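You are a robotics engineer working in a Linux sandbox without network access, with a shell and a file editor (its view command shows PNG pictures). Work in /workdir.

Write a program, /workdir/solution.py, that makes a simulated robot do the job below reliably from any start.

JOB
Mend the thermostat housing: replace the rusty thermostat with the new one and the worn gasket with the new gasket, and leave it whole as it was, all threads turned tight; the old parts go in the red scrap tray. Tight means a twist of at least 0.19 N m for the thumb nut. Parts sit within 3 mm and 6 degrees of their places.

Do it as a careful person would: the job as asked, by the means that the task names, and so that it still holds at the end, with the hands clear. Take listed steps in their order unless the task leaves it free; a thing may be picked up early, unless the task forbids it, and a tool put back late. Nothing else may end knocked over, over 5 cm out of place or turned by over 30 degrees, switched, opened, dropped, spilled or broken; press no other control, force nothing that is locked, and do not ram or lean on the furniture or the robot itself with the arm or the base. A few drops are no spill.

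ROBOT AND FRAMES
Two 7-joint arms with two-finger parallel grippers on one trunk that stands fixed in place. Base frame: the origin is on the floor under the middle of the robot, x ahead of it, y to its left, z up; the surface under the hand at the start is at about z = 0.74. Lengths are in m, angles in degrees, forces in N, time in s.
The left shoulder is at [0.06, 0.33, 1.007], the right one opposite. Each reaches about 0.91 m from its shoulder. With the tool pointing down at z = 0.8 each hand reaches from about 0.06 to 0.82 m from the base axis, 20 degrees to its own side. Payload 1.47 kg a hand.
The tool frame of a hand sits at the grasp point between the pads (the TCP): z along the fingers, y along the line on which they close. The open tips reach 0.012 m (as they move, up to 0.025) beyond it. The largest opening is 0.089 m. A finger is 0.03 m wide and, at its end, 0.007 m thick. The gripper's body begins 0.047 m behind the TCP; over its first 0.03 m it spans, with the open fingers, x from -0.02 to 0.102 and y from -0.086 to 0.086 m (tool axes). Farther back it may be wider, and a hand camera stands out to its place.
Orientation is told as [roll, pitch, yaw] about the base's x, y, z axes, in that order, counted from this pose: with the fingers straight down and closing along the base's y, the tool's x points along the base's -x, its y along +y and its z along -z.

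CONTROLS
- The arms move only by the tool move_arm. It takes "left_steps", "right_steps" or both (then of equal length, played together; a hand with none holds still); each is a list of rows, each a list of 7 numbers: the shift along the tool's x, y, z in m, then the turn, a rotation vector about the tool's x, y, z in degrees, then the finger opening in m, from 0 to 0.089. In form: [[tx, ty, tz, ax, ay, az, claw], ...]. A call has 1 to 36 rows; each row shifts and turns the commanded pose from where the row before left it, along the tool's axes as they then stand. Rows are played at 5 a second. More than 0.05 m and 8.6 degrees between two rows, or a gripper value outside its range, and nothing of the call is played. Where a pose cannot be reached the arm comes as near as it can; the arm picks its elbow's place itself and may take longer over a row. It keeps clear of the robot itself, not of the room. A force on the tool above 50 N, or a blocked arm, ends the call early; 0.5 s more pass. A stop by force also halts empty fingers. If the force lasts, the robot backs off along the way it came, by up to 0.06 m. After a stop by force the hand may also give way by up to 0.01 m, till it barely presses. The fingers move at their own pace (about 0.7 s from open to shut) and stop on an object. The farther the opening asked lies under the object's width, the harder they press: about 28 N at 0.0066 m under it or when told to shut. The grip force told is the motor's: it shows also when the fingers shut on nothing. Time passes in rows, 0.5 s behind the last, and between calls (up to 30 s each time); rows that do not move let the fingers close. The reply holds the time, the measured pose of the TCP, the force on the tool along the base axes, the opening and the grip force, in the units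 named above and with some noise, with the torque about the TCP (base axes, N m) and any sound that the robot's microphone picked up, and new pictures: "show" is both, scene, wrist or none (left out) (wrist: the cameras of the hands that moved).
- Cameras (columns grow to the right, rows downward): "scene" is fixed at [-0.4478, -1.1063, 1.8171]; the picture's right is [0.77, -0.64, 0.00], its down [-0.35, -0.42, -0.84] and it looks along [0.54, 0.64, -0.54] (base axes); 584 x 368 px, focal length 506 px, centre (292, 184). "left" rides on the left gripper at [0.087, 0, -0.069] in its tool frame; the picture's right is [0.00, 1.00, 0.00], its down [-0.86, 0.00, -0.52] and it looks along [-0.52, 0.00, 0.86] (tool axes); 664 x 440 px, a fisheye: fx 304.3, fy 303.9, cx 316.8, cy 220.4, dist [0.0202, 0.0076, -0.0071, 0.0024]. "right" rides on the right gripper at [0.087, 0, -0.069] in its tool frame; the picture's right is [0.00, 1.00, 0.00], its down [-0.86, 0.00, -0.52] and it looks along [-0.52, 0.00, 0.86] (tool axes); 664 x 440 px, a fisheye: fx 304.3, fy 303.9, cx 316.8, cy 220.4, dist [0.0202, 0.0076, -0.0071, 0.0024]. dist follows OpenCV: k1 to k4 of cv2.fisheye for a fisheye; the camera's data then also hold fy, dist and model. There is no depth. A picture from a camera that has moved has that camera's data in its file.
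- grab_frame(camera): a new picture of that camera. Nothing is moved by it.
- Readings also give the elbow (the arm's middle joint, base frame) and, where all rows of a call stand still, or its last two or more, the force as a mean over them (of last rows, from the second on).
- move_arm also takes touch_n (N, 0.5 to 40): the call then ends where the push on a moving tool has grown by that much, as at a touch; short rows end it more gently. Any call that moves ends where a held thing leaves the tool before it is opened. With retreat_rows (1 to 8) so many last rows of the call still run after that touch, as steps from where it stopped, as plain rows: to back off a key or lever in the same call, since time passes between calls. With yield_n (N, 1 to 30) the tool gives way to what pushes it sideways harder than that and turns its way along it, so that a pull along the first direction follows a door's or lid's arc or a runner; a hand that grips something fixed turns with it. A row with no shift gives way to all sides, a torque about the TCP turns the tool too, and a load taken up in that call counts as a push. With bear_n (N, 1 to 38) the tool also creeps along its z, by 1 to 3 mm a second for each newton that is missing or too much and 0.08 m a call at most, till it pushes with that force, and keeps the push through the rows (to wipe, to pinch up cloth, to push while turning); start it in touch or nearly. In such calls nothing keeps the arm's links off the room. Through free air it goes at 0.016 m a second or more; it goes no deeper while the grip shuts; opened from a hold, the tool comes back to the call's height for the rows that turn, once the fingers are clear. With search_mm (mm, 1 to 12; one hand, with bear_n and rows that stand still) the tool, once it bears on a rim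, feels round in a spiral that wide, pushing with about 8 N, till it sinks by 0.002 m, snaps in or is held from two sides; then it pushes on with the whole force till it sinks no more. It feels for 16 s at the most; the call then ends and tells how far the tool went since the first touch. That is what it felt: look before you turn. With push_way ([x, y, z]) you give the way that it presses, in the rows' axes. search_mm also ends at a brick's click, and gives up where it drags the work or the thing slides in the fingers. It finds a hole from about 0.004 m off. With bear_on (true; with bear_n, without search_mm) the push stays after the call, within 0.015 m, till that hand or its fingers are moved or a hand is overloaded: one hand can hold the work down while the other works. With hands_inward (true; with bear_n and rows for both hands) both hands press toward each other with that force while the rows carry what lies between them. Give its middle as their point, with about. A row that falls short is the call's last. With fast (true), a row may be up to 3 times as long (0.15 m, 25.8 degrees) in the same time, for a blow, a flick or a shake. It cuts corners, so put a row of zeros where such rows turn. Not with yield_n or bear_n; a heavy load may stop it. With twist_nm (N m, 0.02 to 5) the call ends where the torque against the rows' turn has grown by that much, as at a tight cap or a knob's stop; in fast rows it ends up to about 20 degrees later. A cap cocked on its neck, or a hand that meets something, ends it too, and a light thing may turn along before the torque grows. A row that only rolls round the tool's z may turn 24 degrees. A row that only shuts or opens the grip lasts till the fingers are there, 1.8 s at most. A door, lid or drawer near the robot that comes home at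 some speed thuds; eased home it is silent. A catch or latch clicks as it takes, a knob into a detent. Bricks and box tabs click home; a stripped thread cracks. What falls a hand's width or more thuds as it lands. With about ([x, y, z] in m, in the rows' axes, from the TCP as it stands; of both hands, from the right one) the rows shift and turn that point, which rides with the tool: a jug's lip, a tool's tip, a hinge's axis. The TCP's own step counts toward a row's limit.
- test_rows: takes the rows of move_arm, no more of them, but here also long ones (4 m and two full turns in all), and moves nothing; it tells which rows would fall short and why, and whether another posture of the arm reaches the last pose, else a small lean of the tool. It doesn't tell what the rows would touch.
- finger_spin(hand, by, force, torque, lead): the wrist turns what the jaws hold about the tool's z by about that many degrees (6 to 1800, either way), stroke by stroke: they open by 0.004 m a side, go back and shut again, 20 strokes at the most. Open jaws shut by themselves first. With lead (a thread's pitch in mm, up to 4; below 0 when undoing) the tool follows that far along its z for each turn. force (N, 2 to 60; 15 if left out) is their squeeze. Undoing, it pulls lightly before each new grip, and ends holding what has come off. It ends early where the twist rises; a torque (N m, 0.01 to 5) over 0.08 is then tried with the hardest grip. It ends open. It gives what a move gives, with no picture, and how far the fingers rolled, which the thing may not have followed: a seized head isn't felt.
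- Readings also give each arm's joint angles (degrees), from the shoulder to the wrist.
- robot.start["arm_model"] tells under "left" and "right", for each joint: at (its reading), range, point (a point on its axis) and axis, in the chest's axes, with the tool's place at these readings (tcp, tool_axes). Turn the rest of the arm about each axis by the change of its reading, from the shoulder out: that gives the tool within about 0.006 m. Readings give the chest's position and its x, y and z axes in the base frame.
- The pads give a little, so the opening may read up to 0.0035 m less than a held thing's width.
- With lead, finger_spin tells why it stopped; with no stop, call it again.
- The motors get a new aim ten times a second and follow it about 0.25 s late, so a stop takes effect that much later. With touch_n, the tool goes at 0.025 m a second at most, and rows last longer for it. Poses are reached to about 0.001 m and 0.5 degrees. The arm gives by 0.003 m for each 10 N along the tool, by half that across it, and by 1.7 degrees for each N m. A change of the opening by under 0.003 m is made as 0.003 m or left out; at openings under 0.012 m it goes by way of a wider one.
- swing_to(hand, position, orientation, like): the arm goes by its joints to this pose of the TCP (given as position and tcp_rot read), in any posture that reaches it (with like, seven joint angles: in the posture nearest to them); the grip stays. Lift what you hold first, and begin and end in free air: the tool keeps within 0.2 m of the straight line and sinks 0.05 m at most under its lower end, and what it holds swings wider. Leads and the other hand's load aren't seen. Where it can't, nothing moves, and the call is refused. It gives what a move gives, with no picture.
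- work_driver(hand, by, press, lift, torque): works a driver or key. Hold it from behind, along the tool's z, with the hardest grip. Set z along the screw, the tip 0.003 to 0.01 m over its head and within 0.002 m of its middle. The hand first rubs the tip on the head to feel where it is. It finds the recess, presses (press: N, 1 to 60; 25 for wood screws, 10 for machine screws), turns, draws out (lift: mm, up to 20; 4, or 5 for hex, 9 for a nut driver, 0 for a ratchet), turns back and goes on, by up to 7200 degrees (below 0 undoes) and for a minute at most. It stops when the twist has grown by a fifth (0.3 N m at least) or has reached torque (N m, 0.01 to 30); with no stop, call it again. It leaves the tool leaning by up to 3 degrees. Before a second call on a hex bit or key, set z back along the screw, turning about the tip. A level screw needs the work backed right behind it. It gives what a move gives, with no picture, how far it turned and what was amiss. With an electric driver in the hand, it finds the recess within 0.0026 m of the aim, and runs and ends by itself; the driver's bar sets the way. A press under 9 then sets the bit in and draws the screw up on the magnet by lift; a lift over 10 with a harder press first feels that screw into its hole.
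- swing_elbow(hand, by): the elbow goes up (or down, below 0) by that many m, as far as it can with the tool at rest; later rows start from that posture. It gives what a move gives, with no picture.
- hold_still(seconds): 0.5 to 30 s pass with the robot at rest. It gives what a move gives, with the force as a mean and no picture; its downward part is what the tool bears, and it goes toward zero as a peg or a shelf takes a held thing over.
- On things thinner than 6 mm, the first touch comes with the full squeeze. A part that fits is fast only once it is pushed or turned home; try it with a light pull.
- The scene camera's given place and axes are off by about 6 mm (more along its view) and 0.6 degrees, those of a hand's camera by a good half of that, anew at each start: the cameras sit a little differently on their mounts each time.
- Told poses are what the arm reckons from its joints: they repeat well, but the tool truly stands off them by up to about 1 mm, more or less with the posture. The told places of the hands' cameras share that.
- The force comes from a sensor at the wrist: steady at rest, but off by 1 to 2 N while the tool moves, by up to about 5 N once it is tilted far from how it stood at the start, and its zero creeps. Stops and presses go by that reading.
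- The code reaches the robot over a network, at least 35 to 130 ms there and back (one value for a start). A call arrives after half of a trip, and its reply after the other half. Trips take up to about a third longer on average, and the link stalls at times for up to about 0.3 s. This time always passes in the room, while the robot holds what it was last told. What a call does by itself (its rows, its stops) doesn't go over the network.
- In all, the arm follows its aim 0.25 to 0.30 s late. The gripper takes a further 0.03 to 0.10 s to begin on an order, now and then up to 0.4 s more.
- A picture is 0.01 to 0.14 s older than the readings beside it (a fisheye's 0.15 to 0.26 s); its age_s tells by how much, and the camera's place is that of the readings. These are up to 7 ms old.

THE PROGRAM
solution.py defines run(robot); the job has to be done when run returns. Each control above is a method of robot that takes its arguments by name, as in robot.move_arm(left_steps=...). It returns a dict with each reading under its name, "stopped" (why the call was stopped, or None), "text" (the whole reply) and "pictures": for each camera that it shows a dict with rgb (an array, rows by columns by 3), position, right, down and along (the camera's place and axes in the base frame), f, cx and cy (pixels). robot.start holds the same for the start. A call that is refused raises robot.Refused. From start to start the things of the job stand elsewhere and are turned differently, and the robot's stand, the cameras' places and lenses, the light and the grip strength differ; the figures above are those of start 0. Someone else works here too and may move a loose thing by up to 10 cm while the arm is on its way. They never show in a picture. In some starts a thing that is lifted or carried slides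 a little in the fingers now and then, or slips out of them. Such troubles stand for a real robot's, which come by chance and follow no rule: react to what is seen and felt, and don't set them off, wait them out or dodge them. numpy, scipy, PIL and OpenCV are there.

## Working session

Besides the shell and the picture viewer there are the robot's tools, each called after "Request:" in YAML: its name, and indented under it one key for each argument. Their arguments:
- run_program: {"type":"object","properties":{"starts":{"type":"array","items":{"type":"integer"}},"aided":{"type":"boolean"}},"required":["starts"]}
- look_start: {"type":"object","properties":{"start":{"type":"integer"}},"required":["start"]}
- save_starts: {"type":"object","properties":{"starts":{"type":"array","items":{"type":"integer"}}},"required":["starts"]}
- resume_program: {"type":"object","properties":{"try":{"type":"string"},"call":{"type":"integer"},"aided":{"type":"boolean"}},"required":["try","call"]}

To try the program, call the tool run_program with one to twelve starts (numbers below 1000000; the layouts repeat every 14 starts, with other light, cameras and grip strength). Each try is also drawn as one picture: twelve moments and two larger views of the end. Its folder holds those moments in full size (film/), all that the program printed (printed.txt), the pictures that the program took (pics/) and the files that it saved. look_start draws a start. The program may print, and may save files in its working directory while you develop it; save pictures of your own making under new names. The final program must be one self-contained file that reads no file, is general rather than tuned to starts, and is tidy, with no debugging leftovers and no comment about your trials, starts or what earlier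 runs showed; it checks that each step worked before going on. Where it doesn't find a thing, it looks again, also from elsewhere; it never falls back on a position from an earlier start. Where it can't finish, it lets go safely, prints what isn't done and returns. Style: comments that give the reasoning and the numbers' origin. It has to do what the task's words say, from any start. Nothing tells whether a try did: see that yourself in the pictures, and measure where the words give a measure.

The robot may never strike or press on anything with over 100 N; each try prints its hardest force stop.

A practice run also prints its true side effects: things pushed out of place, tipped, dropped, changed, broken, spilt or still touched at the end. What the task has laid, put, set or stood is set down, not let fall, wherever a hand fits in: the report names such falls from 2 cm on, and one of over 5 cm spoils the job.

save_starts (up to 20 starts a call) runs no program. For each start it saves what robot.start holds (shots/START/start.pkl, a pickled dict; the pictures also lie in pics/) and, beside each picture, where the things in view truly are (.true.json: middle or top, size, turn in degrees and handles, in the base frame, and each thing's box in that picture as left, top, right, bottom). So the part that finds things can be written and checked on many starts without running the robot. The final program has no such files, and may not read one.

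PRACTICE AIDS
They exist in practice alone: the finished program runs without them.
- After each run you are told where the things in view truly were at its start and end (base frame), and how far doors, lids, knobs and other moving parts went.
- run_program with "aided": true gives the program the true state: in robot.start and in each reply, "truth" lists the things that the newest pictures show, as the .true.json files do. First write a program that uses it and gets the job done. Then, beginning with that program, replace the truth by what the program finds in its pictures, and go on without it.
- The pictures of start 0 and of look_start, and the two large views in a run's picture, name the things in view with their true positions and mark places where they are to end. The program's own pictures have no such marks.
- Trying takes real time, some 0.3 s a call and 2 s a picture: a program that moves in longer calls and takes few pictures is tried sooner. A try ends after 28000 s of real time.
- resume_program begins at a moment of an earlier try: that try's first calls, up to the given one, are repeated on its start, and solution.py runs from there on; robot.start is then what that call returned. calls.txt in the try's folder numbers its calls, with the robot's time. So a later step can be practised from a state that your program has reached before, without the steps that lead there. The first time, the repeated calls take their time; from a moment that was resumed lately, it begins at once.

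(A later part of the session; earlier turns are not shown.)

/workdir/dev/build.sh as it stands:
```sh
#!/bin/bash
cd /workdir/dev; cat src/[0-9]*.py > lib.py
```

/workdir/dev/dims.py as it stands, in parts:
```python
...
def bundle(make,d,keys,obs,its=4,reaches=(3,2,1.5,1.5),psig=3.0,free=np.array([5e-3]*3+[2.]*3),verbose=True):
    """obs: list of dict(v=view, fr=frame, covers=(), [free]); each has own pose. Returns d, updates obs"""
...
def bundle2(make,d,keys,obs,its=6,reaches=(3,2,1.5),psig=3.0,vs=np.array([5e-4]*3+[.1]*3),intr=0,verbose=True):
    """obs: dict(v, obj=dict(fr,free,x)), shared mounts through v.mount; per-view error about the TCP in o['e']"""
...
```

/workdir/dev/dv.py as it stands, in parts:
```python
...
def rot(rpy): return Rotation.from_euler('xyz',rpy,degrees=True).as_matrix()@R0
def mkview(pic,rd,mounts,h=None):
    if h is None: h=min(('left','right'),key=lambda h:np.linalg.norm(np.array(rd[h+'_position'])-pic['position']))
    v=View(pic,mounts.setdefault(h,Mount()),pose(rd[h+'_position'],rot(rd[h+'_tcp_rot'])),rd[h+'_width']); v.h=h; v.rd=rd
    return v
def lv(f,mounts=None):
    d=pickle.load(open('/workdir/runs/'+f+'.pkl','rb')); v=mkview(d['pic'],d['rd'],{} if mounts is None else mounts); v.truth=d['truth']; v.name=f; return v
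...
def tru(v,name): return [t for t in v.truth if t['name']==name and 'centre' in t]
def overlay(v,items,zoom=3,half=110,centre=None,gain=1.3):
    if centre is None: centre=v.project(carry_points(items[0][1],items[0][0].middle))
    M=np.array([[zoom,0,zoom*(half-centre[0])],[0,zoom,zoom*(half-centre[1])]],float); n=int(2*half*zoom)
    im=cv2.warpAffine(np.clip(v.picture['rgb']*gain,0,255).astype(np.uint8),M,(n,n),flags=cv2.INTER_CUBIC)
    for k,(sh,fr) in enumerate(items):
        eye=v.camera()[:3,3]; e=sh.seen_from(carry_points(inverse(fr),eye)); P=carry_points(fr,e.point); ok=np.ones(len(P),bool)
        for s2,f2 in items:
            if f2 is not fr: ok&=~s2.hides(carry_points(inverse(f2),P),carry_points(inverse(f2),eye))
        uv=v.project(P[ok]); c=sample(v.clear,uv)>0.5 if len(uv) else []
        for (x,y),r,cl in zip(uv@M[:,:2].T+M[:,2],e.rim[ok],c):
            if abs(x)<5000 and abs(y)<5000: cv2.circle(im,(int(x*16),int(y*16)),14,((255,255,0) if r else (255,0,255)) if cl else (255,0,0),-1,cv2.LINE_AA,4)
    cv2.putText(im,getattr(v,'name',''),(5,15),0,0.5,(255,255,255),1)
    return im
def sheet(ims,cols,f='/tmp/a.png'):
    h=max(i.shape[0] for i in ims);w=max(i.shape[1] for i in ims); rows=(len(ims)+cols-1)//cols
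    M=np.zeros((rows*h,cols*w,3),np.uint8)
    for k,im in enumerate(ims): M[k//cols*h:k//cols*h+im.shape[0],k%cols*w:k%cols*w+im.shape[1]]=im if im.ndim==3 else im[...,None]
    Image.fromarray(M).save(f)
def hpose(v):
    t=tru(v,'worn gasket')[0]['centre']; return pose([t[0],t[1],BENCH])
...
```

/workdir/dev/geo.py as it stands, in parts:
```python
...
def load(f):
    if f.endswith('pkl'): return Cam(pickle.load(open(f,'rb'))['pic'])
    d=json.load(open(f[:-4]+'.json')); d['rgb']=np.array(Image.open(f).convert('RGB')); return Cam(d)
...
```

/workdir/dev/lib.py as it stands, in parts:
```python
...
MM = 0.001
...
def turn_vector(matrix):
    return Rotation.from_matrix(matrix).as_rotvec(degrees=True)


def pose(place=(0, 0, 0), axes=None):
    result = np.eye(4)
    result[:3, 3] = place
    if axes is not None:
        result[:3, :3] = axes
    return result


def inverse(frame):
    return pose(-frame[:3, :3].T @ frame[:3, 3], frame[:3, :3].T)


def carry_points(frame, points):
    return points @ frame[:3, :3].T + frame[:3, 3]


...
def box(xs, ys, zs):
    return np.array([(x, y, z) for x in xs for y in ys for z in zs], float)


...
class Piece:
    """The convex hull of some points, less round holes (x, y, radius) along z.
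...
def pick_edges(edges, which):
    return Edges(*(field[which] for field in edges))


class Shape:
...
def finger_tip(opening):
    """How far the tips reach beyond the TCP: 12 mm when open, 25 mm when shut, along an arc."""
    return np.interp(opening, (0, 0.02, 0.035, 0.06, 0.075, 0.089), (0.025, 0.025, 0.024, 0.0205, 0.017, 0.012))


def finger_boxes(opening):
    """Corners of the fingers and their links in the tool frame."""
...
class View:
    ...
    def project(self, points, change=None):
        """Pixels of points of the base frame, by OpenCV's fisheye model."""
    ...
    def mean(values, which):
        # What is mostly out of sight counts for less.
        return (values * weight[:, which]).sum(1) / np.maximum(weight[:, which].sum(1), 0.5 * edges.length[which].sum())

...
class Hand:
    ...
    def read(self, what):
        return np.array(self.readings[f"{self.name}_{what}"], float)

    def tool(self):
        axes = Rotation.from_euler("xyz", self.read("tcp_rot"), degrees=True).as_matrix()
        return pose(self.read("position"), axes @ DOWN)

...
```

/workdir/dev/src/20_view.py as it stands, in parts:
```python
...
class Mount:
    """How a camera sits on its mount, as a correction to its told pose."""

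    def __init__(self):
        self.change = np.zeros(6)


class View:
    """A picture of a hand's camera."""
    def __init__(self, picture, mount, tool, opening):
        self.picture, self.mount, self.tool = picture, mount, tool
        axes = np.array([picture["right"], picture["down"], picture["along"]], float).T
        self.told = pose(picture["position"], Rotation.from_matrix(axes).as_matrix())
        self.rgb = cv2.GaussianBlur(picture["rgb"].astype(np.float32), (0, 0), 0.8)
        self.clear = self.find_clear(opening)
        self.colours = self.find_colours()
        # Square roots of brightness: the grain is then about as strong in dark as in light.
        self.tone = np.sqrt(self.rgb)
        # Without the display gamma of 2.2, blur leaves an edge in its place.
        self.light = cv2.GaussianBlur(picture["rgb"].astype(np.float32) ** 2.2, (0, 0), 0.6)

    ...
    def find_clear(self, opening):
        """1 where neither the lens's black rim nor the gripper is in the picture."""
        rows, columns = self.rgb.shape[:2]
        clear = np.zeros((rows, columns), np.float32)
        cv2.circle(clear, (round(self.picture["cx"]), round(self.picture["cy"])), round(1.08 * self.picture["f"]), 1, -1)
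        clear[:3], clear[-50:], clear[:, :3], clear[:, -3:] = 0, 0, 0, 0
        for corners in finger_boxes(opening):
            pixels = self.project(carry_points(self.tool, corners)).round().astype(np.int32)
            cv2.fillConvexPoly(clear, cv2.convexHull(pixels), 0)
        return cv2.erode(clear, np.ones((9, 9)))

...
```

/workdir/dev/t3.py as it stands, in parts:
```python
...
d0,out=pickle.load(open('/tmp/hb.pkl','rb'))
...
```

View /tmp/a.png

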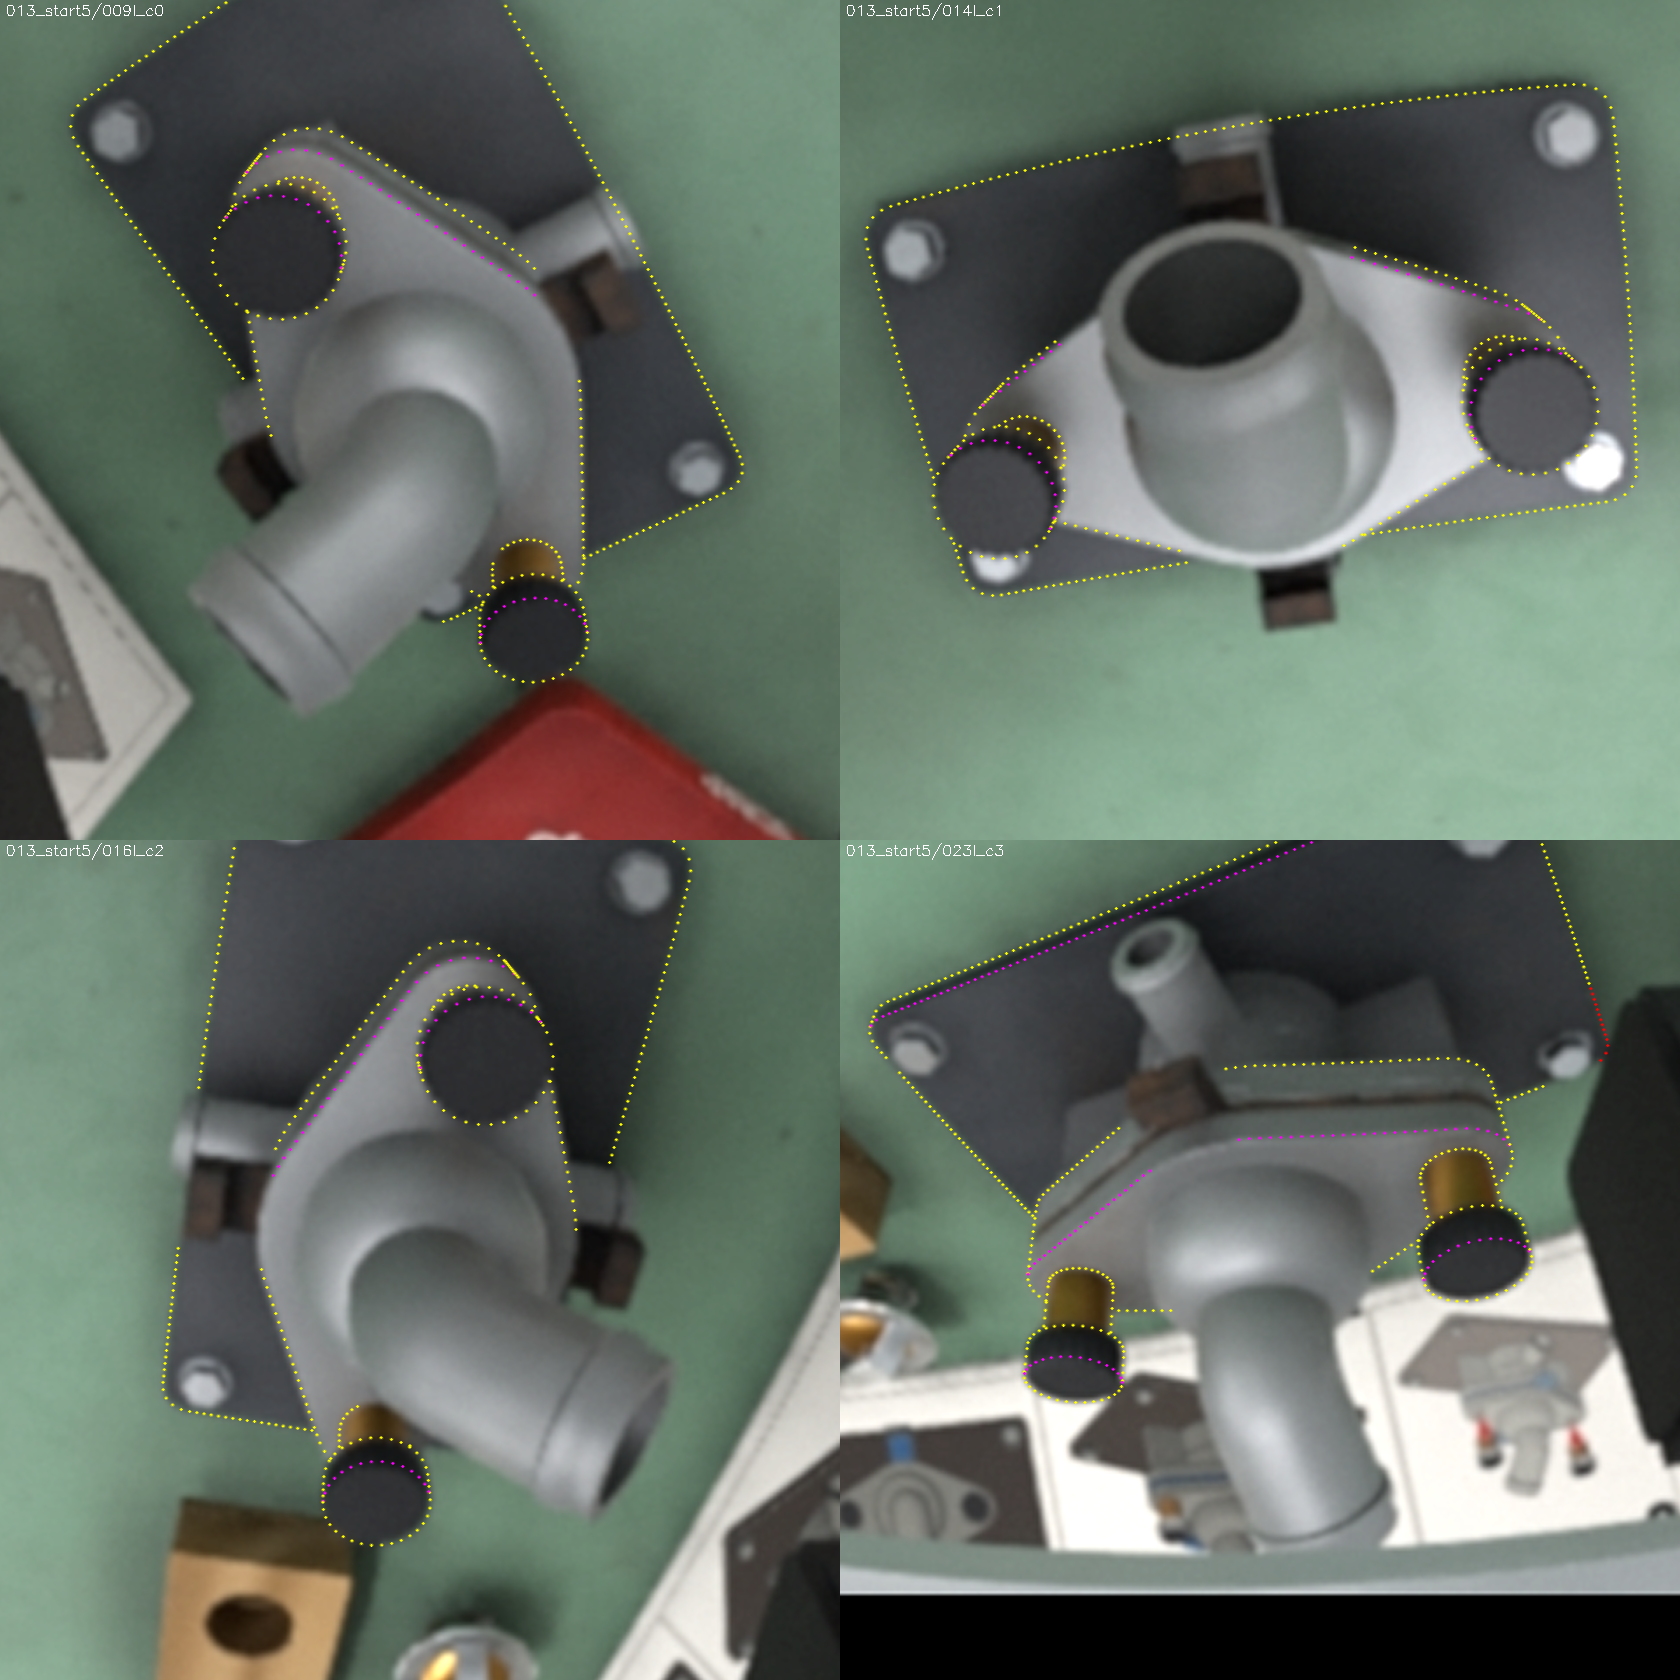

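```bash
cd /workdir/dev; cat > t5.py <<'EOF'
from dims import *
d,MC=pickle.load(open('/tmp/hb3.pkl','rb'))
ims=[]
for n in ('013_start0/015l_c1','013_start0/036r_c1','013_start5/050r_g1'):
    v=lv(n); v.mount.change=MC[int(n.split('/')[0][9:])][v.h]
    w=v.rd[v.h+'_width']; print(w)
    sh=Shape([Piece(b/MM,'black') for b in finger_boxes(w)])
    for s in(-1,1): ims.append(overlay(v,[(sh,v.tool)],zoom=4,half=70,centre=v.project(carry_points(v.tool,np.array([0,s*(w/2+0.005),finger_tip(w)-0.02]))),gain=3))
sheet(ims,2)
EOF
python t5.py
```

```text
0.0889
0.0889
0.0337
```

View /tmp/a.png

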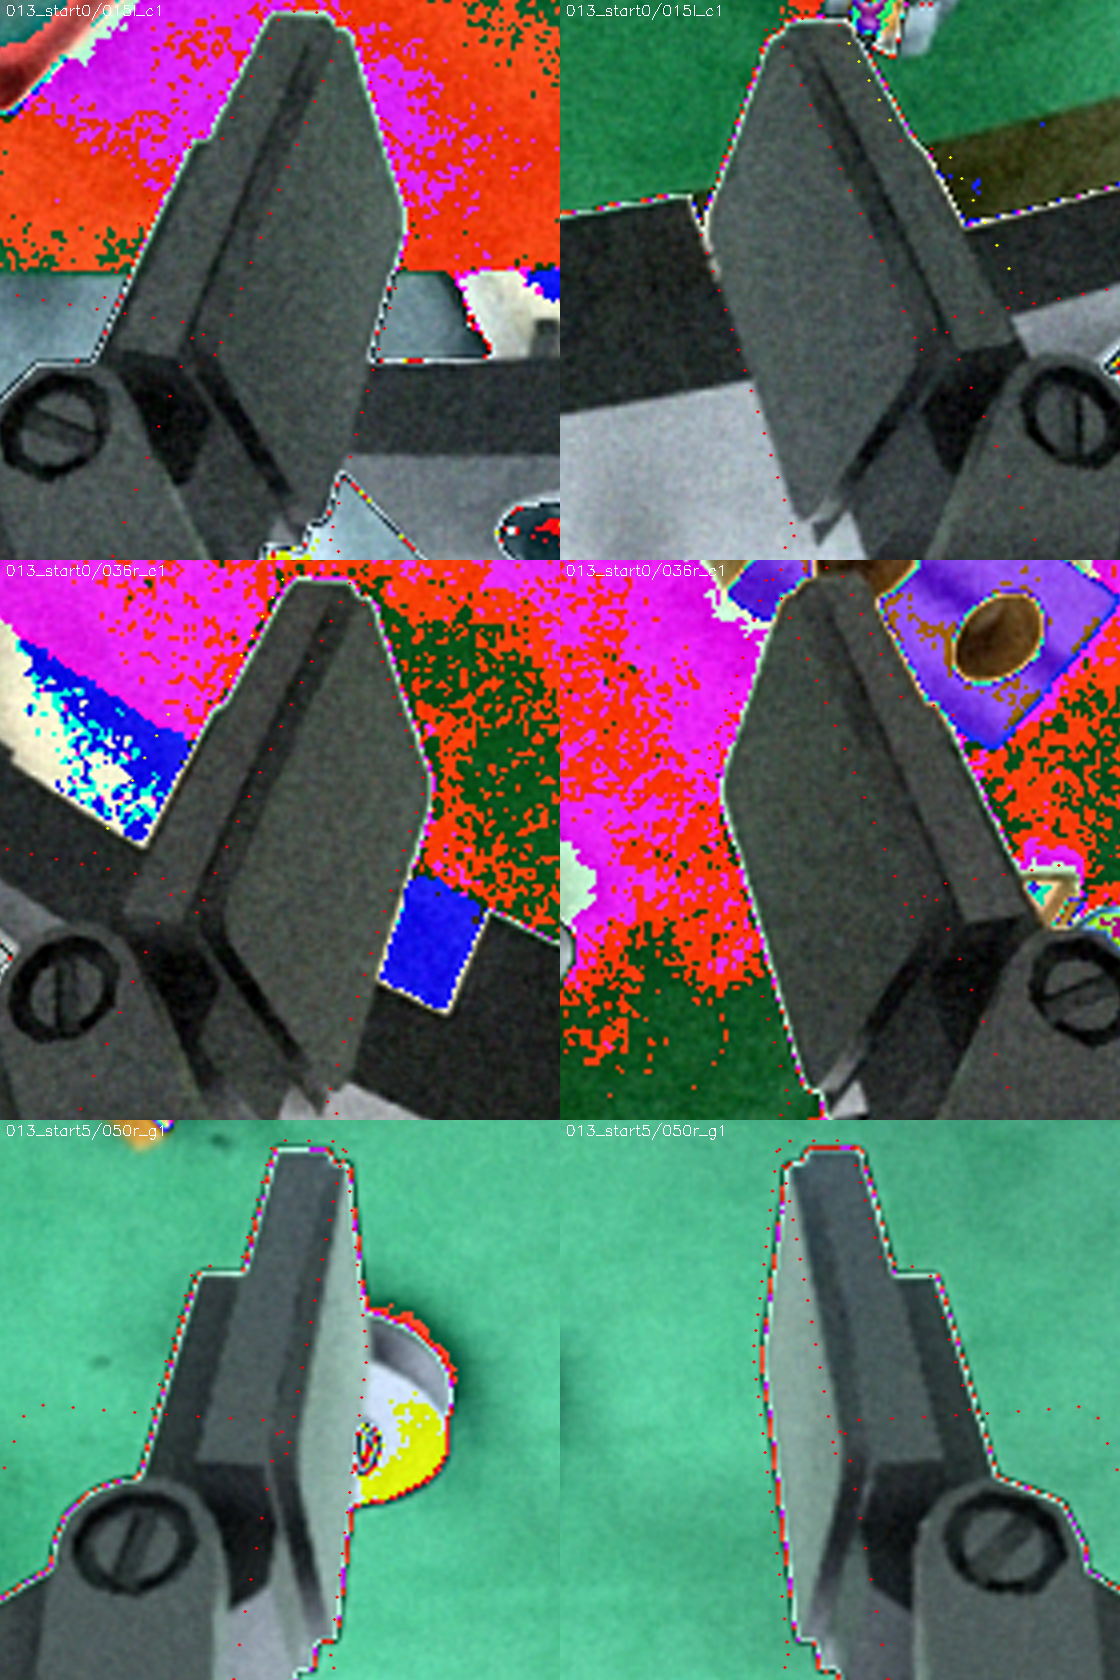

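```bash
cd /workdir/dev; sed -i "s/v.picture\['rgb'\]\*gain/v.picture['rgb']*float(gain)/" dv.py; cat > t5.py <<'EOF'
from dims import *
d,MC=pickle.load(open('/tmp/hb3.pkl','rb'))
def make(half,bx,p,t,tip,ax,e,rx,rt,rz):
    P=[]
    for s in(-1,1):
        P+=[Piece(box((-bx,bx),(s*(half+p),s*(half+t)),(tip,tip-34)),'black'),Piece(box((-ax,ax),(s*half,s*(half+p)),(tip-e,tip-34)),'black'),
            Piece(box((-rx,rx),(s*(half+t),s*(half+rt)),(tip-rz,tip-34)),'black'),Piece(box((-20,20),(s*(half-1),s*(half+20)),(tip-31,tip-70)))]
    sh=Shape(P,step=1.0)
    f=sh.seen_from; sh.seen_from=lambda eye:(lambda e:pick_edges(e,e.rim))(f(eye))
    return sh
d=dict(half=44.5,bx=15,p=1.5,t=7,tip=12,ax=14,e=1,rx=12,rt=10,rz=18)
obs=[];M={}
for st in MC:
    for f in sorted(glob.glob(f'/workdir/runs/013_start{st}/*_[cs][0-3].pkl')):
        v=lv(f[14:-4],M.setdefault(st,{})); v.mount.change=MC[st][v.h].copy(); v.clear=np.ones_like(v.clear); obs.append(dict(v=v,fr=v.tool,st=st,free=np.array([4e-4]*3+[.1]*3)))
d=bundle(make,d,list(d),obs,its=7,reaches=(4,3,3,2,2,1.5))
pickle.dump(d,open('/tmp/fd.pkl','wb'))
sh=make(**d)
for st in MC:
  for h in('left','right'):
    oo=[o for o in obs if o['st']==st and o['v'].h==h]
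    E=np.array([np.r_[(inverse(o['v'].tool)@o['fr'])[:3,3]*1e3,turn_vector((inverse(o['v'].tool)@o['fr'])[:3,:3])] for o in oo]); print(st,h,E.mean(0),E.std(0)[:3],np.array([o['q'] for o in oo]))
ims=[]
for o in obs[1:40:10]:
    for s in(-1,1): ims.append(overlay(o['v'],[(sh,o['fr'])],zoom=4,half=55,centre=o['v'].project(carry_points(o['v'].tool,np.array([0,s*0.05,-0.003]))),gain=2))
sheet(ims,4)
EOF
python t5.py
```

```text
0 q 0.184 {'half': 44.26, 'bx': 16.74, 'p': 0.54, 't': 6.5, 'tip': 9.4, 'ax': 14.06, 'e': -1.36, 'rx': 11.4, 'rt': 11.37, 'rz': 14.66}
1 q 0.428 {'half': 44.11, 'bx': 16.22, 'p': 0.93, 't': 7.24, 'tip': 9.8, 'ax': 13.89, 'e': -0.73, 'rx': 8.66, 'rt': 13.87, 'rz': 12.45}
2 q 0.811 {'half': 44.08, 'bx': 16.12, 'p': 0.99, 't': 7.38, 'tip': 9.83, 'ax': 13.84, 'e': -0.61, 'rx': 7.93, 'rt': 14.41, 'rz': 11.75}
3 q 0.849 {'half': 44.06, 'bx': 16.1, 'p': 1.0, 't': 7.37, 'tip': 9.83, 'ax': 13.8, 'e': -0.59, 'rx': 7.95, 'rt': 14.39, 'rz': 11.75}
4 q 0.853 {'half': 44.06, 'bx': 16.1, 'p': 1.01, 't': 7.36, 'tip': 9.84, 'ax': 13.79, 'e': -0.57, 'rx': 7.98, 'rt': 14.36, 'rz': 11.76}
5 q 0.858 {'half': 44.06, 'bx': 16.09, 'p': 1.01, 't': 7.36, 'tip': 9.85, 'ax': 13.78, 'e': -0.56, 'rx': 8.04, 'rt': 14.33, 'rz': 11.79}
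6 q 0.859 {'half': 44.05, 'bx': 16.08, 'p': 1.01, 't': 7.36, 'tip': 9.87, 'ax': 13.78, 'e': -0.56, 'rx': 8.08, 'rt': 14.3, 'rz': 11.82}
sd {'half': 0.02, 'bx': 0.02, 'p': 0.01, 't': 0.02, 'tip': 0.06, 'ax': 0.02, 'e': 0.02, 'rx': 0.19, 'rt': 0.15, 'rz': 0.18}
0 left [ 0.04  0.12  0.12  0.18 -0.07  0.12] [0.37 0.58 0.14] [0.84 0.84 0.83 0.85 0.86]
0 right [-0.1  -0.   -0.01 -0.01 -0.08  0.04] [0.76 0.76 0.09] [0.86 0.86 0.86 0.85 0.82]
5 left [-0.06  0.03  0.1   0.08 -0.13  0.05] [0.46 0.49 0.12] [0.87 0.85 0.84 0.85 0.87]
5 right [-0.19 -0.16 -0.24 -0.04 -0.05  0.06] [0.63 0.67 0.04] [0.87 0.8  0.89 0.87 0.82]
6 left [-0.28  0.15  0.02  0.02 -0.07 -0.01] [0.57 0.59 0.14] [0.87 0.87 0.85 0.82 0.84]
6 right [-0.17  0.23 -0.05 -0.02 -0.08 -0.04] [0.68 0.6  0.16] [0.83 0.87 0.88 0.9  0.84]
7 left [ 0.06  0.13  0.12  0.11 -0.09  0.05] [0.43 0.35 0.08] [0.85 0.88 0.84 0.85 0.85]
7 right [ 0.08 -0.08  0.27 -0.02 -0.04  0.06] [0.64 0.59 0.18] [0.85 0.87 0.85 0.89 0.82]
8 left [ 0.12 -0.17 -0.08  0.05 -0.09  0.02] [0.27 0.41 0.15] [0.85 0.86 0.85 0.86 0.81]
8 right [ 0.21 -0.25 -0.22 -0.05 -0.15  0.07] [0.52 0.36 0.09] [0.84 0.86 0.89 0.86 0.81]
9 left [-0.15  0.31  0.45  0.06 -0.03  0.04] [0.32 0.42 0.18] [0.88 0.89 0.87 0.87 0.89]
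9 right [-0.01  0.24  0.4  -0.01  0.01  0.15] [0.68 0.57 0.09] [0.88 0.9  0.83 0.87 0.84]
10 left [ 0.02  0.27 -0.11  0.11 -0.09  0.03] [0.43 0.39 0.12] [0.92 0.86 0.84 0.9  0.88]
10 right [ 0.17  0.06 -0.12 -0.03  0.02 -0.  ] [0.64 0.62 0.12] [0.87 0.9  0.9  0.87 0.87]
11 left [-0.03  0.24  0.08  0.09  0.    0.05] [0.54 0.49 0.09] [0.87 0.86 0.81 0.86 0.87]
11 right [ 0.17 -0.03  0.02 -0.07 -0.04  0.04] [0.76 0.62 0.09] [0.84 0.91 0.9  0.87 0.88]
12 left [ 0.13  0.37  1.09  0.06 -0.04  0.03] [0.48 0.42 0.07] [0.88 0.9  0.85 0.91 0.86]
12 right [ 0.23  0.08 -0.09 -0.05 -0.08  0.05] [0.7  0.67 0.12] [0.82 0.87 0.88 0.9  0.82]
13 left [-0.2   0.11 -0.05  0.08 -0.09  0.07] [0.41 0.26 0.17] [0.82 0.84 0.84 0.82 0.86]
13 right [-0.18  0.18 -0.38  0.05 -0.14  0.07] [0.56 0.51 0.12] [0.86 0.88 0.86 0.86 0.8 ]
```

View /tmp/a.png

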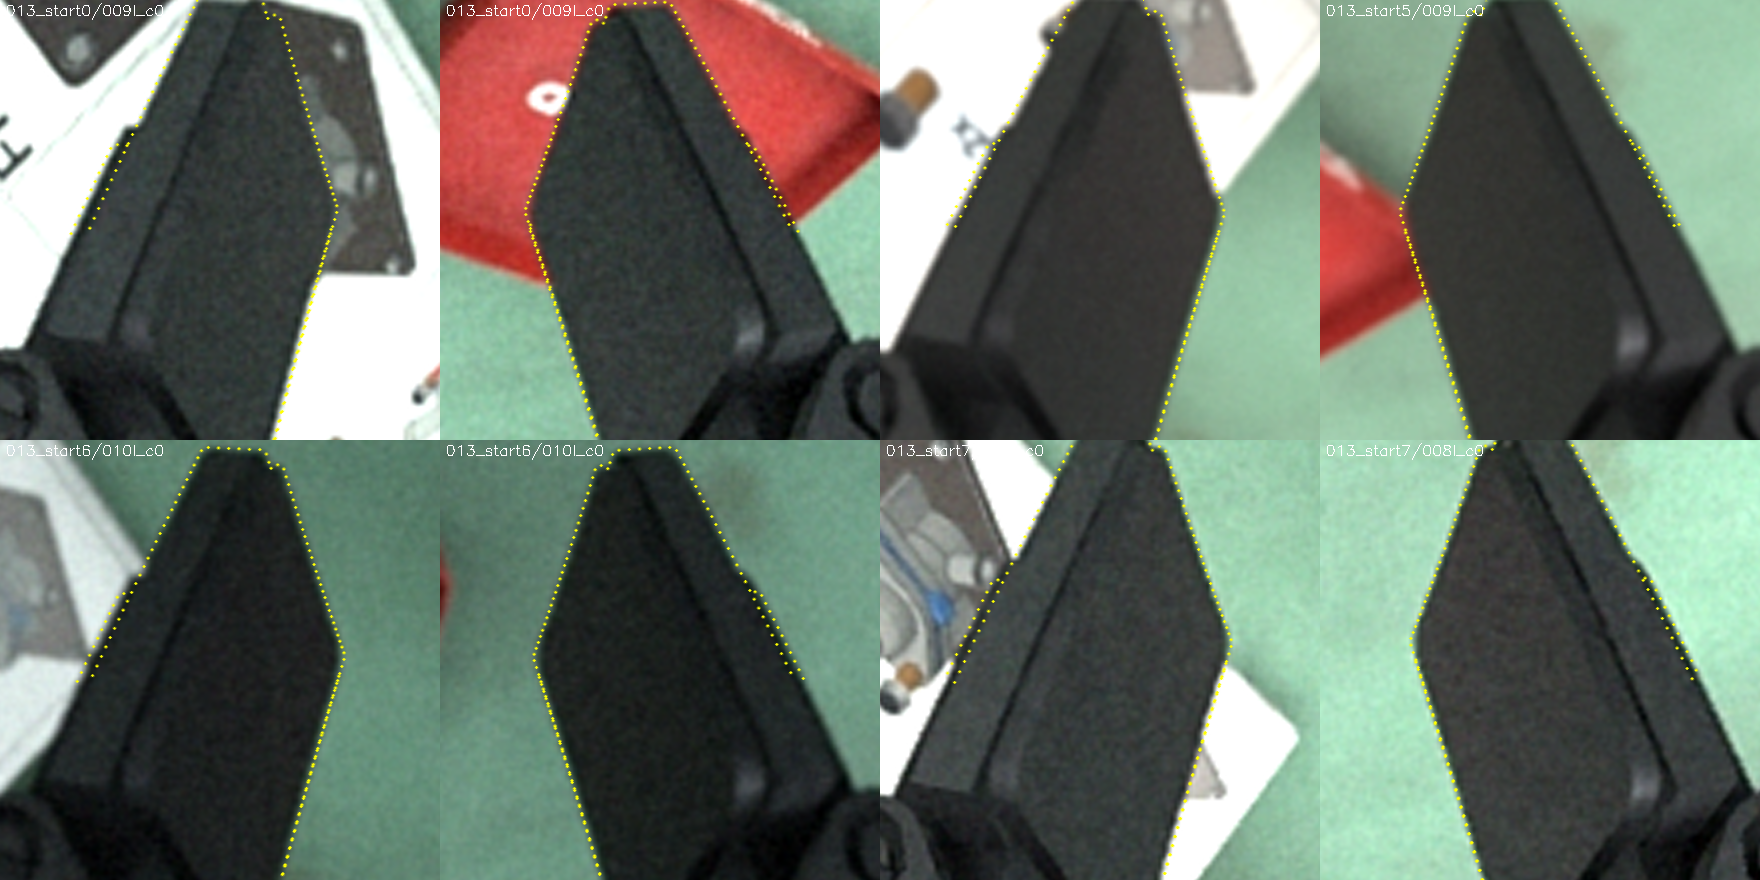

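```bash
cd /workdir/dev; cat > t6.py <<'EOF'
from t2 import *
d,MC=pickle.load(open('/tmp/hb3.pkl','rb'))
nom=np.array([0.087,0,-0.069])
for st in (0,5,12):
    for f in sorted(glob.glob(f'/workdir/runs/013_start{st}/*.pkl')):
        v=lv(f[14:-4]); rel=inverse(v.tool)@v.told
        print(v.name,v.tool[:3,3],rel[:3,3]*1e3,turn_vector(rel[:3,:3]),(v.told[:3,3]-carry_points(v.tool,nom))*1e3)
EOF
python t6.py
```

```text
013_start0/003l_s0 [0.57 0.4  1.08] [ 86.49  -0.48 -69.87] [-24.41 -24.46  87.59] [ 0.54 -0.06  0.97]
013_start0/009l_c0 [0.63 0.1  0.98] [ 86.55  -0.62 -70.  ] [-24.35 -24.44  87.61] [0.76 0.08 1.  ]
013_start0/015l_c1 [0.63 0.12 0.98] [ 87.4   -0.15 -70.3 ] [-24.4  -24.4   87.65] [0.42 0.08 1.3 ]
013_start0/017l_c2 [0.63 0.14 0.98] [ 86.63   0.91 -70.2 ] [-24.43 -24.4   87.64] [ 0.96 -0.2   1.2 ]
013_start0/022l_c3 [0.51 0.17 0.92] [ 86.34   0.25 -70.1 ] [-24.36 -24.39  87.56] [ 0.68 -0.18  1.1 ]
013_start0/026r_s0 [ 0.6  -0.28  1.08] [ 85.88  -0.72 -68.34] [-24.39 -24.44  87.62] [ 0.92 -1.05 -0.52]
013_start0/031r_c0 [0.62 0.12 0.98] [ 85.86  -0.96 -68.39] [-24.44 -24.38  87.58] [ 0.62 -1.32 -0.69]
013_start0/036r_c1 [0.62 0.12 0.98] [ 86.63   1.2  -68.3 ] [-24.42 -24.43  87.61] [ 0.4  -1.13 -0.8 ]
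013_start0/038r_c2 [0.62 0.08 0.98] [ 87.9   -0.51 -68.28] [-24.43 -24.43  87.54] [ 0.59 -0.84 -0.74]
013_start0/043r_c3 [0.53 0.04 0.94] [ 87.05  -0.94 -68.51] [-24.41 -24.44  87.59] [ 0.78 -0.51 -0.5 ]
013_start0/048r_g0 [ 0.49 -0.35  1.  ] [ 85.6  -0.1 -68.4] [-24.4  -24.39  87.64] [ 0.62 -1.26 -0.6 ]
013_start0/050r_g1 [ 0.51 -0.39  0.85] [ 85.63   0.26 -68.25] [-24.44 -24.42  87.56] [ 0.92 -1.06 -0.75]
013_start0/053r_t0 [ 0.41 -0.08  0.97] [ 85.89  -0.32 -68.35] [-24.38 -24.46  87.62] [ 0.8  -0.84 -0.65]
013_start0/055r_t1 [ 0.44 -0.06  0.87] [ 86.03  -0.57 -68.2 ] [-24.41 -24.44  87.6 ] [ 0.95 -0.6  -0.8 ]
013_start5/004l_s0 [0.47 0.25 1.08] [ 86.8   -0.49 -70.21] [-24.44 -24.45  87.58] [ 0.26 -0.2   1.27]
013_start5/009l_c0 [ 0.52 -0.05  0.98] [ 86.59  -0.87 -70.  ] [-24.38 -24.46  87.55] [ 0.96 -0.08  1.  ]
013_start5/014l_c1 [ 0.52 -0.03  0.98] [ 87.31   0.14 -70.15] [-24.32 -24.32  87.58] [ 0.28 -0.19  1.15]
013_start5/016l_c2 [ 0.53 -0.01  0.98] [ 86.33   0.39 -69.9 ] [-24.47 -24.32  87.64] [ 0.5  -0.59  0.9 ]
013_start5/023l_c3 [0.4  0.02 0.92] [ 86.09  -0.36 -70.  ] [-24.43 -24.38  87.58] [ 0.65 -0.73  1.  ]
013_start5/027r_s0 [ 0.49 -0.43  1.08] [ 86.52  -0.65 -68.44] [-24.43 -24.43  87.6 ] [ 0.2  -0.82 -0.5 ]
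013_start5/032r_c0 [ 0.52 -0.03  0.98] [ 86.17  -1.04 -68.55] [-24.44 -24.33  87.55] [ 0.21 -1.32 -0.44]
013_start5/037r_c1 [ 0.53 -0.03  0.98] [ 85.94   0.88 -68.75] [-24.34 -24.29  87.57] [-0.47 -1.29 -0.25]
013_start5/039r_c2 [ 0.53 -0.07  0.98] [ 87.56   0.53 -68.51] [-24.33 -24.48  87.61] [-0.53 -0.56 -0.5 ]
013_start5/044r_c3 [ 0.43 -0.11  0.94] [ 87.45  -0.29 -68.45] [-24.42 -24.48  87.57] [ 0.03 -0.54 -0.55]
013_start5/048r_g0 [ 0.6  -0.47  1.  ] [ 86.68   1.03 -68.55] [-24.28 -24.38  87.54] [-0.32 -1.03 -0.45]
013_start5/050r_g1 [ 0.55 -0.47  0.86] [ 86.54   0.79 -68.5 ] [-24.35 -24.4   87.55] [-0.46 -0.79 -0.5 ]
013_start5/054r_t0 [ 0.58 -0.25  0.97] [ 86.06  -1.   -68.3 ] [-24.51 -24.37  87.59] [ 0.31 -1.34 -0.7 ]
013_start12/004l_s0 [0.62 0.45 1.08] [ 87.19  -0.28 -69.96] [-24.34 -24.43  87.55] [-0.13 -0.37  0.94]
013_start12/009l_c0 [0.68 0.15 0.98] [ 87.21  -0.23 -69.9 ] [-24.34 -24.45  87.56] [ 0.1 -0.3  0.9]
013_start12/014l_c1 [0.67 0.17 0.98] [ 86.29   0.71 -69.9 ] [-24.36 -24.34  87.55] [-0.82 -0.58  0.9 ]
013_start12/016l_c2 [0.68 0.19 0.98] [ 86.1   -0.06 -70.  ] [-24.47 -24.34  87.53] [ 0.1  -0.89  1.  ]
013_start12/021l_c3 [0.55 0.22 0.92] [ 86.38  -0.37 -69.9 ] [-24.37 -24.45  87.48] [ 0.36 -0.63  0.9 ]
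013_start12/025r_s0 [ 0.65 -0.23  1.08] [ 87.63  -0.42 -68.76] [-24.41 -24.39  87.51] [-0.68 -0.17 -0.37]
013_start12/030r_c0 [0.63 0.14 0.98] [ 87.55  -0.73 -68.69] [-24.46 -24.47  87.54] [-0.75 -0.28 -0.54]
013_start12/035r_c1 [0.63 0.14 0.98] [ 85.72  -0.25 -68.91] [-24.48 -24.39  87.53] [-1.18 -0.38 -0.43]
013_start12/037r_c2 [0.65 0.11 0.98] [ 87.13   0.98 -68.81] [-24.35 -24.35  87.5 ] [-0.91 -0.08 -0.42]
013_start12/042r_c3 [0.57 0.09 0.94] [ 87.14   0.8  -68.65] [-24.33 -24.41  87.5 ] [-0.76  0.28 -0.35]
013_start12/045r_g0 [ 0.79 -0.24  1.  ] [ 86.09   0.81 -68.69] [-24.4  -24.39  87.5 ] [-1.08  0.21 -0.62]
013_start12/047r_g1 [ 0.77 -0.2   0.86] [ 86.16   0.9  -68.86] [-24.38 -24.3   87.55] [-1.21  0.09 -0.26]
013_start12/051r_t0 [ 0.42 -0.01  0.97] [ 87.14  -0.76 -68.6 ] [-24.41 -24.46  87.55] [-0.5  -0.58 -0.4 ]
013_start12/053r_t1 [0.45 0.01 0.87] [ 85.98  -0.41 -68.5 ] [-24.51 -24.34  87.55] [-1.07 -0.26 -0.5 ]
```

```bash
cd /workdir/dev; cat > t6.py <<'EOF'
from t2 import *
d,MC=pickle.load(open('/tmp/hb3.pkl','rb'))
nom=np.array([0.087,0,-0.069])
for mode in('told','tool'):
    obs=[];M={};OB={}
    for st in MC:
        for f in sorted(glob.glob(f'/workdir/runs/013_start{st}/*_c[0-3].pkl')):
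            v=lv(f[14:-4],M.setdefault(st,{})); v.mount.change=MC[st][v.h].copy()
            if tru(v,'worn gasket'): H=hpose(v)
            if mode=='tool': v.told=pose(carry_points(v.tool,nom),v.told[:3,:3])
            obs.append(dict(v=v,obj=OB.setdefault((st,v.h),dict(fr=H,free=np.array([2e-3,2e-3,1e-9,1e-9,1e-9,1e-9])))))
    bundle2(make,d,[],obs,its=6,reaches=(3,3,2,2,1.5),vs=np.array([3e-4]*3+[.06]*3))
    for h in('left','right'):
        E=np.array([OB[st,h]['x'][:2]*2 for st in MC]); print(mode,h,E.T,E.mean(0),E.std(0))
EOF
python t6.py
```

```text
5 q 0.781 {} view err rms [0.07 0.08 0.08 0.02 0.02 0.01]
told left [[ 0.78  1.24  0.35  0.16  1.26 -0.3  -0.24 -0.94  0.73  0.62]
 [ 0.13  0.09  0.85 -0.02  0.13  0.95  0.27 -0.03 -0.72  0.73]] [0.37 0.24] [0.67 0.47]
told right [[ 0.58  0.08  1.26 -0.46 -1.02 -0.01 -0.69 -0.87 -0.71  0.16]
 [-0.78 -0.65  0.07 -0.13  0.1   1.95  0.25  1.09 -0.36 -1.14]] [-0.17  0.04] [0.68 0.87]
5 q 0.782 {} view err rms [0.06 0.08 0.08 0.02 0.02 0.01]
tool left [[ 0.12  0.68 -0.13  0.36  0.97  0.13  0.36 -0.34  0.85  0.27]
 [ 0.16  0.43  0.35  0.65  0.2   0.62  0.45  0.21 -0.18  0.74]] [0.33 0.36] [0.39 0.26]
tool right [[ 0.13  0.32  0.36  0.47 -0.71 -0.31  0.07 -0.12  0.3  -0.27]
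 [ 0.28  0.38  0.33  0.13  0.69  1.2  -0.3   0.39 -0.13 -0.65]] [0.02 0.23] [0.35 0.49]
```

```bash
cd /workdir/dev; python - <<'EOF'
s=open('src/20_view.py').read()
s=s.replace('''    def __init__(self):
        self.change = np.zeros(6)
''','''    def __init__(self, picture, tool):
        self.place = carry_points(inverse(tool), np.array(picture["position"]))
        self.change = np.zeros(6)
''')
s=s.replace('''        self.told = pose(picture["position"], Rotation.from_matrix(axes).as_matrix())
''','''        # The place is reckoned from the TCP's reading, as that is what moves are aimed by.
        self.told = pose(carry_points(tool, mount.place), Rotation.from_matrix(axes).as_matrix())
''')
s=s.replace("        for corners in finger_boxes(opening):","        for corners in [] if opening is None else finger_boxes(opening):")
open('src/20_view.py','w').write(s)
s=open('dv.py').read()
s=s.replace("""    v=View(pic,mounts.setdefault(h,Mount()),pose(rd[h+'_position'],rot(rd[h+'_tcp_rot'])),rd[h+'_width']); v.h=h; v.rd=rd
""","""    tool=pose(rd[h+'_position'],rot(rd[h+'_tcp_rot']))
    if h not in mounts: mounts[h]=Mount(pic,tool); mounts[h].place=np.array([0.087,0,-0.069])
    v=View(pic,mounts[h],tool,rd[h+'_width']); v.h=h; v.rd=rd
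""")
s+='''
def cal(st):
    MC=pickle.load(open('/workdir/dev/mounts.pkl','rb')); out={}
    for h in('left','right'):
        m=Mount.__new__(Mount); m.place=np.array([0.087,0,-0.069]); m.change=MC[st][h].copy(); out[h]=m
    return out
def lc(f): return lv(f,cal(int(f.split('/')[0].split('start')[1])))
def names(pat): return [f[14:-4] for f in sorted(glob.glob('/workdir/runs/'+pat+'.pkl'))]
'''
open('dv.py','w').write(s)
EOF
./build.sh; cat > t6.py <<'EOF'
from t2 import *
d,MC=pickle.load(open('/tmp/hb3.pkl','rb'))
obs=[];M={};OB={}
for st in MC:
    for f in names(f'013_start{st}/*_c[0-3]'):
        v=lv(f,M.setdefault(st,{})); v.mount.change=MC[st][v.h].copy()
        if tru(v,'worn gasket'): H=hpose(v)
        obs.append(dict(v=v,obj=OB.setdefault((st,v.h),dict(fr=H,free=np.array([2e-3,2e-3,3e-4,.03,.03,.05])))))
d=bundle2(make,d,['px','py','ph','pr','fl','R','r','hr','hz','nr','nt','oh','st'],obs,its=8,reaches=(3,3,2,2,1.5),vs=np.array([1e-4]*3+[.03]*3))
MC={st:{h:m.change for h,m in M[st].items()} for st in M}
pickle.dump(MC,open('mounts.pkl','wb'))
def make(half,bx,p,t,tip,ax,e):
    P=[]
    for s in(-1,1):
        P+=[Piece(box((-bx,bx),(s*(half+p),s*(half+t)),(tip,tip-36)),'black'),Piece(box((-ax,ax),(s*half,s*(half+p)),(tip-e,tip-36)),'black'),
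            Piece(box((-20,20),(s*(half+6),s*(half+20)),(tip-14,tip-70))),Piece(box((-20,20),(s*(half-1),s*(half+20)),(tip-33,tip-70)))]
    sh=Shape(P,step=1.0)
    f=sh.seen_from; sh.seen_from=lambda eye:(lambda e:pick_edges(e,e.rim))(f(eye))
    return sh
d=dict(half=44.45,bx=16,p=1.5,t=7.7,tip=11,ax=15,e=0.3)
obs=[]
for st in MC:
    for f in names(f'013_start{st}/*_[cs][0-3]'):
        v=lc(f); v.clear=np.ones_like(v.clear); obs.append(dict(v=v,fr=v.tool,st=st,free=np.array([2e-4]*3+[.05]*3)))
d=bundle(make,d,list(d),obs,its=8,reaches=(4,3,3,2,2,1.5))
sh=make(**d)
EE=[]
for st in MC:
  for h in('left','right'):
    oo=[o for o in obs if o['st']==st and o['v'].h==h]
    E=np.array([np.r_[(inverse(o['v'].tool)@o['fr'])[:3,3]*1e3,turn_vector((inverse(o['v'].tool)@o['fr'])[:3,:3])] for o in oo]); EE.append(np.r_[E.mean(0),E.std(0)[:3]])
print(np.array(EE))
EOF
python t6.py
```

```text
7 q 0.779 {'px': 62.16, 'py': 105.17, 'ph': 7.09, 'pr': 8.81, 'fl': 51.9, 'R': 37.98, 'r': 14.96, 'hr': 12.8, 'hz': 20.81, 'nr': 9.05, 'nt': 30.44, 'oh': 8.63, 'st': 53.94} view err rms [0.03 0.04 0.02 0.01 0.01 0.  ]
0 q 0.369 {'half': 44.38, 'bx': 15.41, 'p': 1.56, 't': 7.57, 'tip': 10.9, 'ax': 14.64, 'e': -0.18}
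1 q 0.854 {'half': 44.35, 'bx': 15.81, 'p': 1.04, 't': 7.2, 'tip': 10.29, 'ax': 14.54, 'e': -0.83}
2 q 0.919 {'half': 44.24, 'bx': 15.46, 'p': 1.31, 't': 7.58, 'tip': 10.69, 'ax': 14.29, 'e': -0.25}
3 q 0.918 {'half': 44.14, 'bx': 16.09, 'p': 0.98, 't': 7.19, 'tip': 9.97, 'ax': 14.06, 'e': -0.79}
4 q 0.928 {'half': 44.09, 'bx': 16.11, 'p': 0.97, 't': 7.24, 'tip': 9.96, 'ax': 13.94, 'e': -0.71}
5 q 0.940 {'half': 44.04, 'bx': 16.09, 'p': 0.99, 't': 7.31, 'tip': 9.97, 'ax': 13.84, 'e': -0.62}
6 q 0.947 {'half': 44.02, 'bx': 16.07, 'p': 1.0, 't': 7.34, 'tip': 9.99, 'ax': 13.79, 'e': -0.57}
7 q 0.948 {'half': 44.01, 'bx': 16.06, 'p': 1.0, 't': 7.35, 'tip': 10.0, 'ax': 13.77, 'e': -0.55}
sd {'half': 0.01, 'bx': 0.02, 'p': 0.01, 't': 0.02, 'tip': 0.03, 'ax': 0.01, 'e': 0.02}
[[ 0.05  0.2   0.04  0.05  0.    0.03  0.04  0.05  0.03]
 [ 0.14  0.1  -0.16  0.   -0.01  0.03  0.02  0.06  0.04]
 [-0.14  0.2   0.11  0.04  0.01  0.01  0.06  0.06  0.08]
 [-0.25  0.01 -0.31 -0.06  0.    0.04  0.06  0.13  0.08]
 [ 0.09  0.15 -0.17  0.02 -0.01 -0.01  0.07  0.08  0.08]
 [-0.03  0.17 -0.02  0.   -0.01 -0.07  0.06  0.05  0.11]
 [ 0.08  0.22  0.07  0.04 -0.01  0.    0.06  0.07  0.06]
 [ 0.02 -0.01  0.16 -0.03 -0.02  0.04  0.05  0.08  0.07]
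 [ 0.03  0.15 -0.16  0.03 -0.01  0.04  0.11  0.13  0.12]
 [ 0.05  0.05 -0.21 -0.05 -0.03  0.02  0.1   0.14  0.11]
 [-0.07  0.37  0.3   0.02  0.    0.02  0.04  0.1   0.04]
 [-0.03  0.11  0.43 -0.05 -0.01  0.05  0.05  0.11  0.06]
 [-0.09  0.24 -0.14  0.05 -0.01 -0.02  0.05  0.07  0.08]
 [ 0.07 -0.1  -0.24 -0.02  0.02 -0.04  0.04  0.08  0.05]
 [-0.1   0.17  0.03  0.04  0.    0.01  0.06  0.07  0.09]
 [ 0.03 -0.04  0.01 -0.05  0.    0.03  0.07  0.07  0.09]
 [-0.04  0.49  1.05  0.01  0.    0.06  0.03  0.11  0.05]
 [ 0.06  0.16 -0.13 -0.02  0.01  0.04  0.06  0.06  0.07]
 [-0.03  0.25 -0.22  0.03  0.    0.03  0.02  0.06  0.07]
 [ 0.16  0.19 -0.47 -0.03 -0.02  0.03  0.05  0.06  0.05]]
```

```bash
cd /workdir; for r in 002 003 005 006 007 008; do echo $r $(ls runs/${r}_start0/*.pkl | xargs -n1 basename | sed 's/.pkl//'); done; python - <<'EOF'
import sys; sys.path.insert(0,'/workdir/dev')
from dv import *
ims=[]
for n in names('013_start*/*_t1'):
    v=lv(n); t=tru(v,'new thermostat')
    if not t: continue
    t=t[0]; c=v.project(np.array(t['centre'])+[0,0,0.008]); 
    ims.append(overlay(v,[],zoom=3,half=65,centre=c,gain=1.1)); cv2.putText(ims[-1],str(t['yaw']),(5,35),0,0.5,(255,255,0),1)
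sheet(ims,4)
EOF
```

```text
002 a0 blk card1 card2 card3 g1 g2 g3 h1 h2 h3 h4 h5 rb t1 t2 t3
003 a0 a1 a2 a3 a4 a5 a6 n0 n1 n2 n3 n4
005 i0 i1 i2 i3 i4 i5 i6 i7 o0 o1 o2 o3 o4 o5 p0 p1 p2 p3 p4 p5 p6
006 i0 i1 i2 i3 i4 i5 i6 i7 o0 o1 o2 o3 o4 o5 p5 p6
007 e0 e1 e2 g0 g1 g2 g3 g4 g5 g6 g7 n0 n1 n2 n3 n4 n5 n6 n7 n8 n9 t0 t1 t2 t3 t4 t5 t6
008 g0 g1 g2 g3 g4 g5 g6 g7 n0 n1 n2 n3 n4 o0 o1 o2 o3 o4 o5
```

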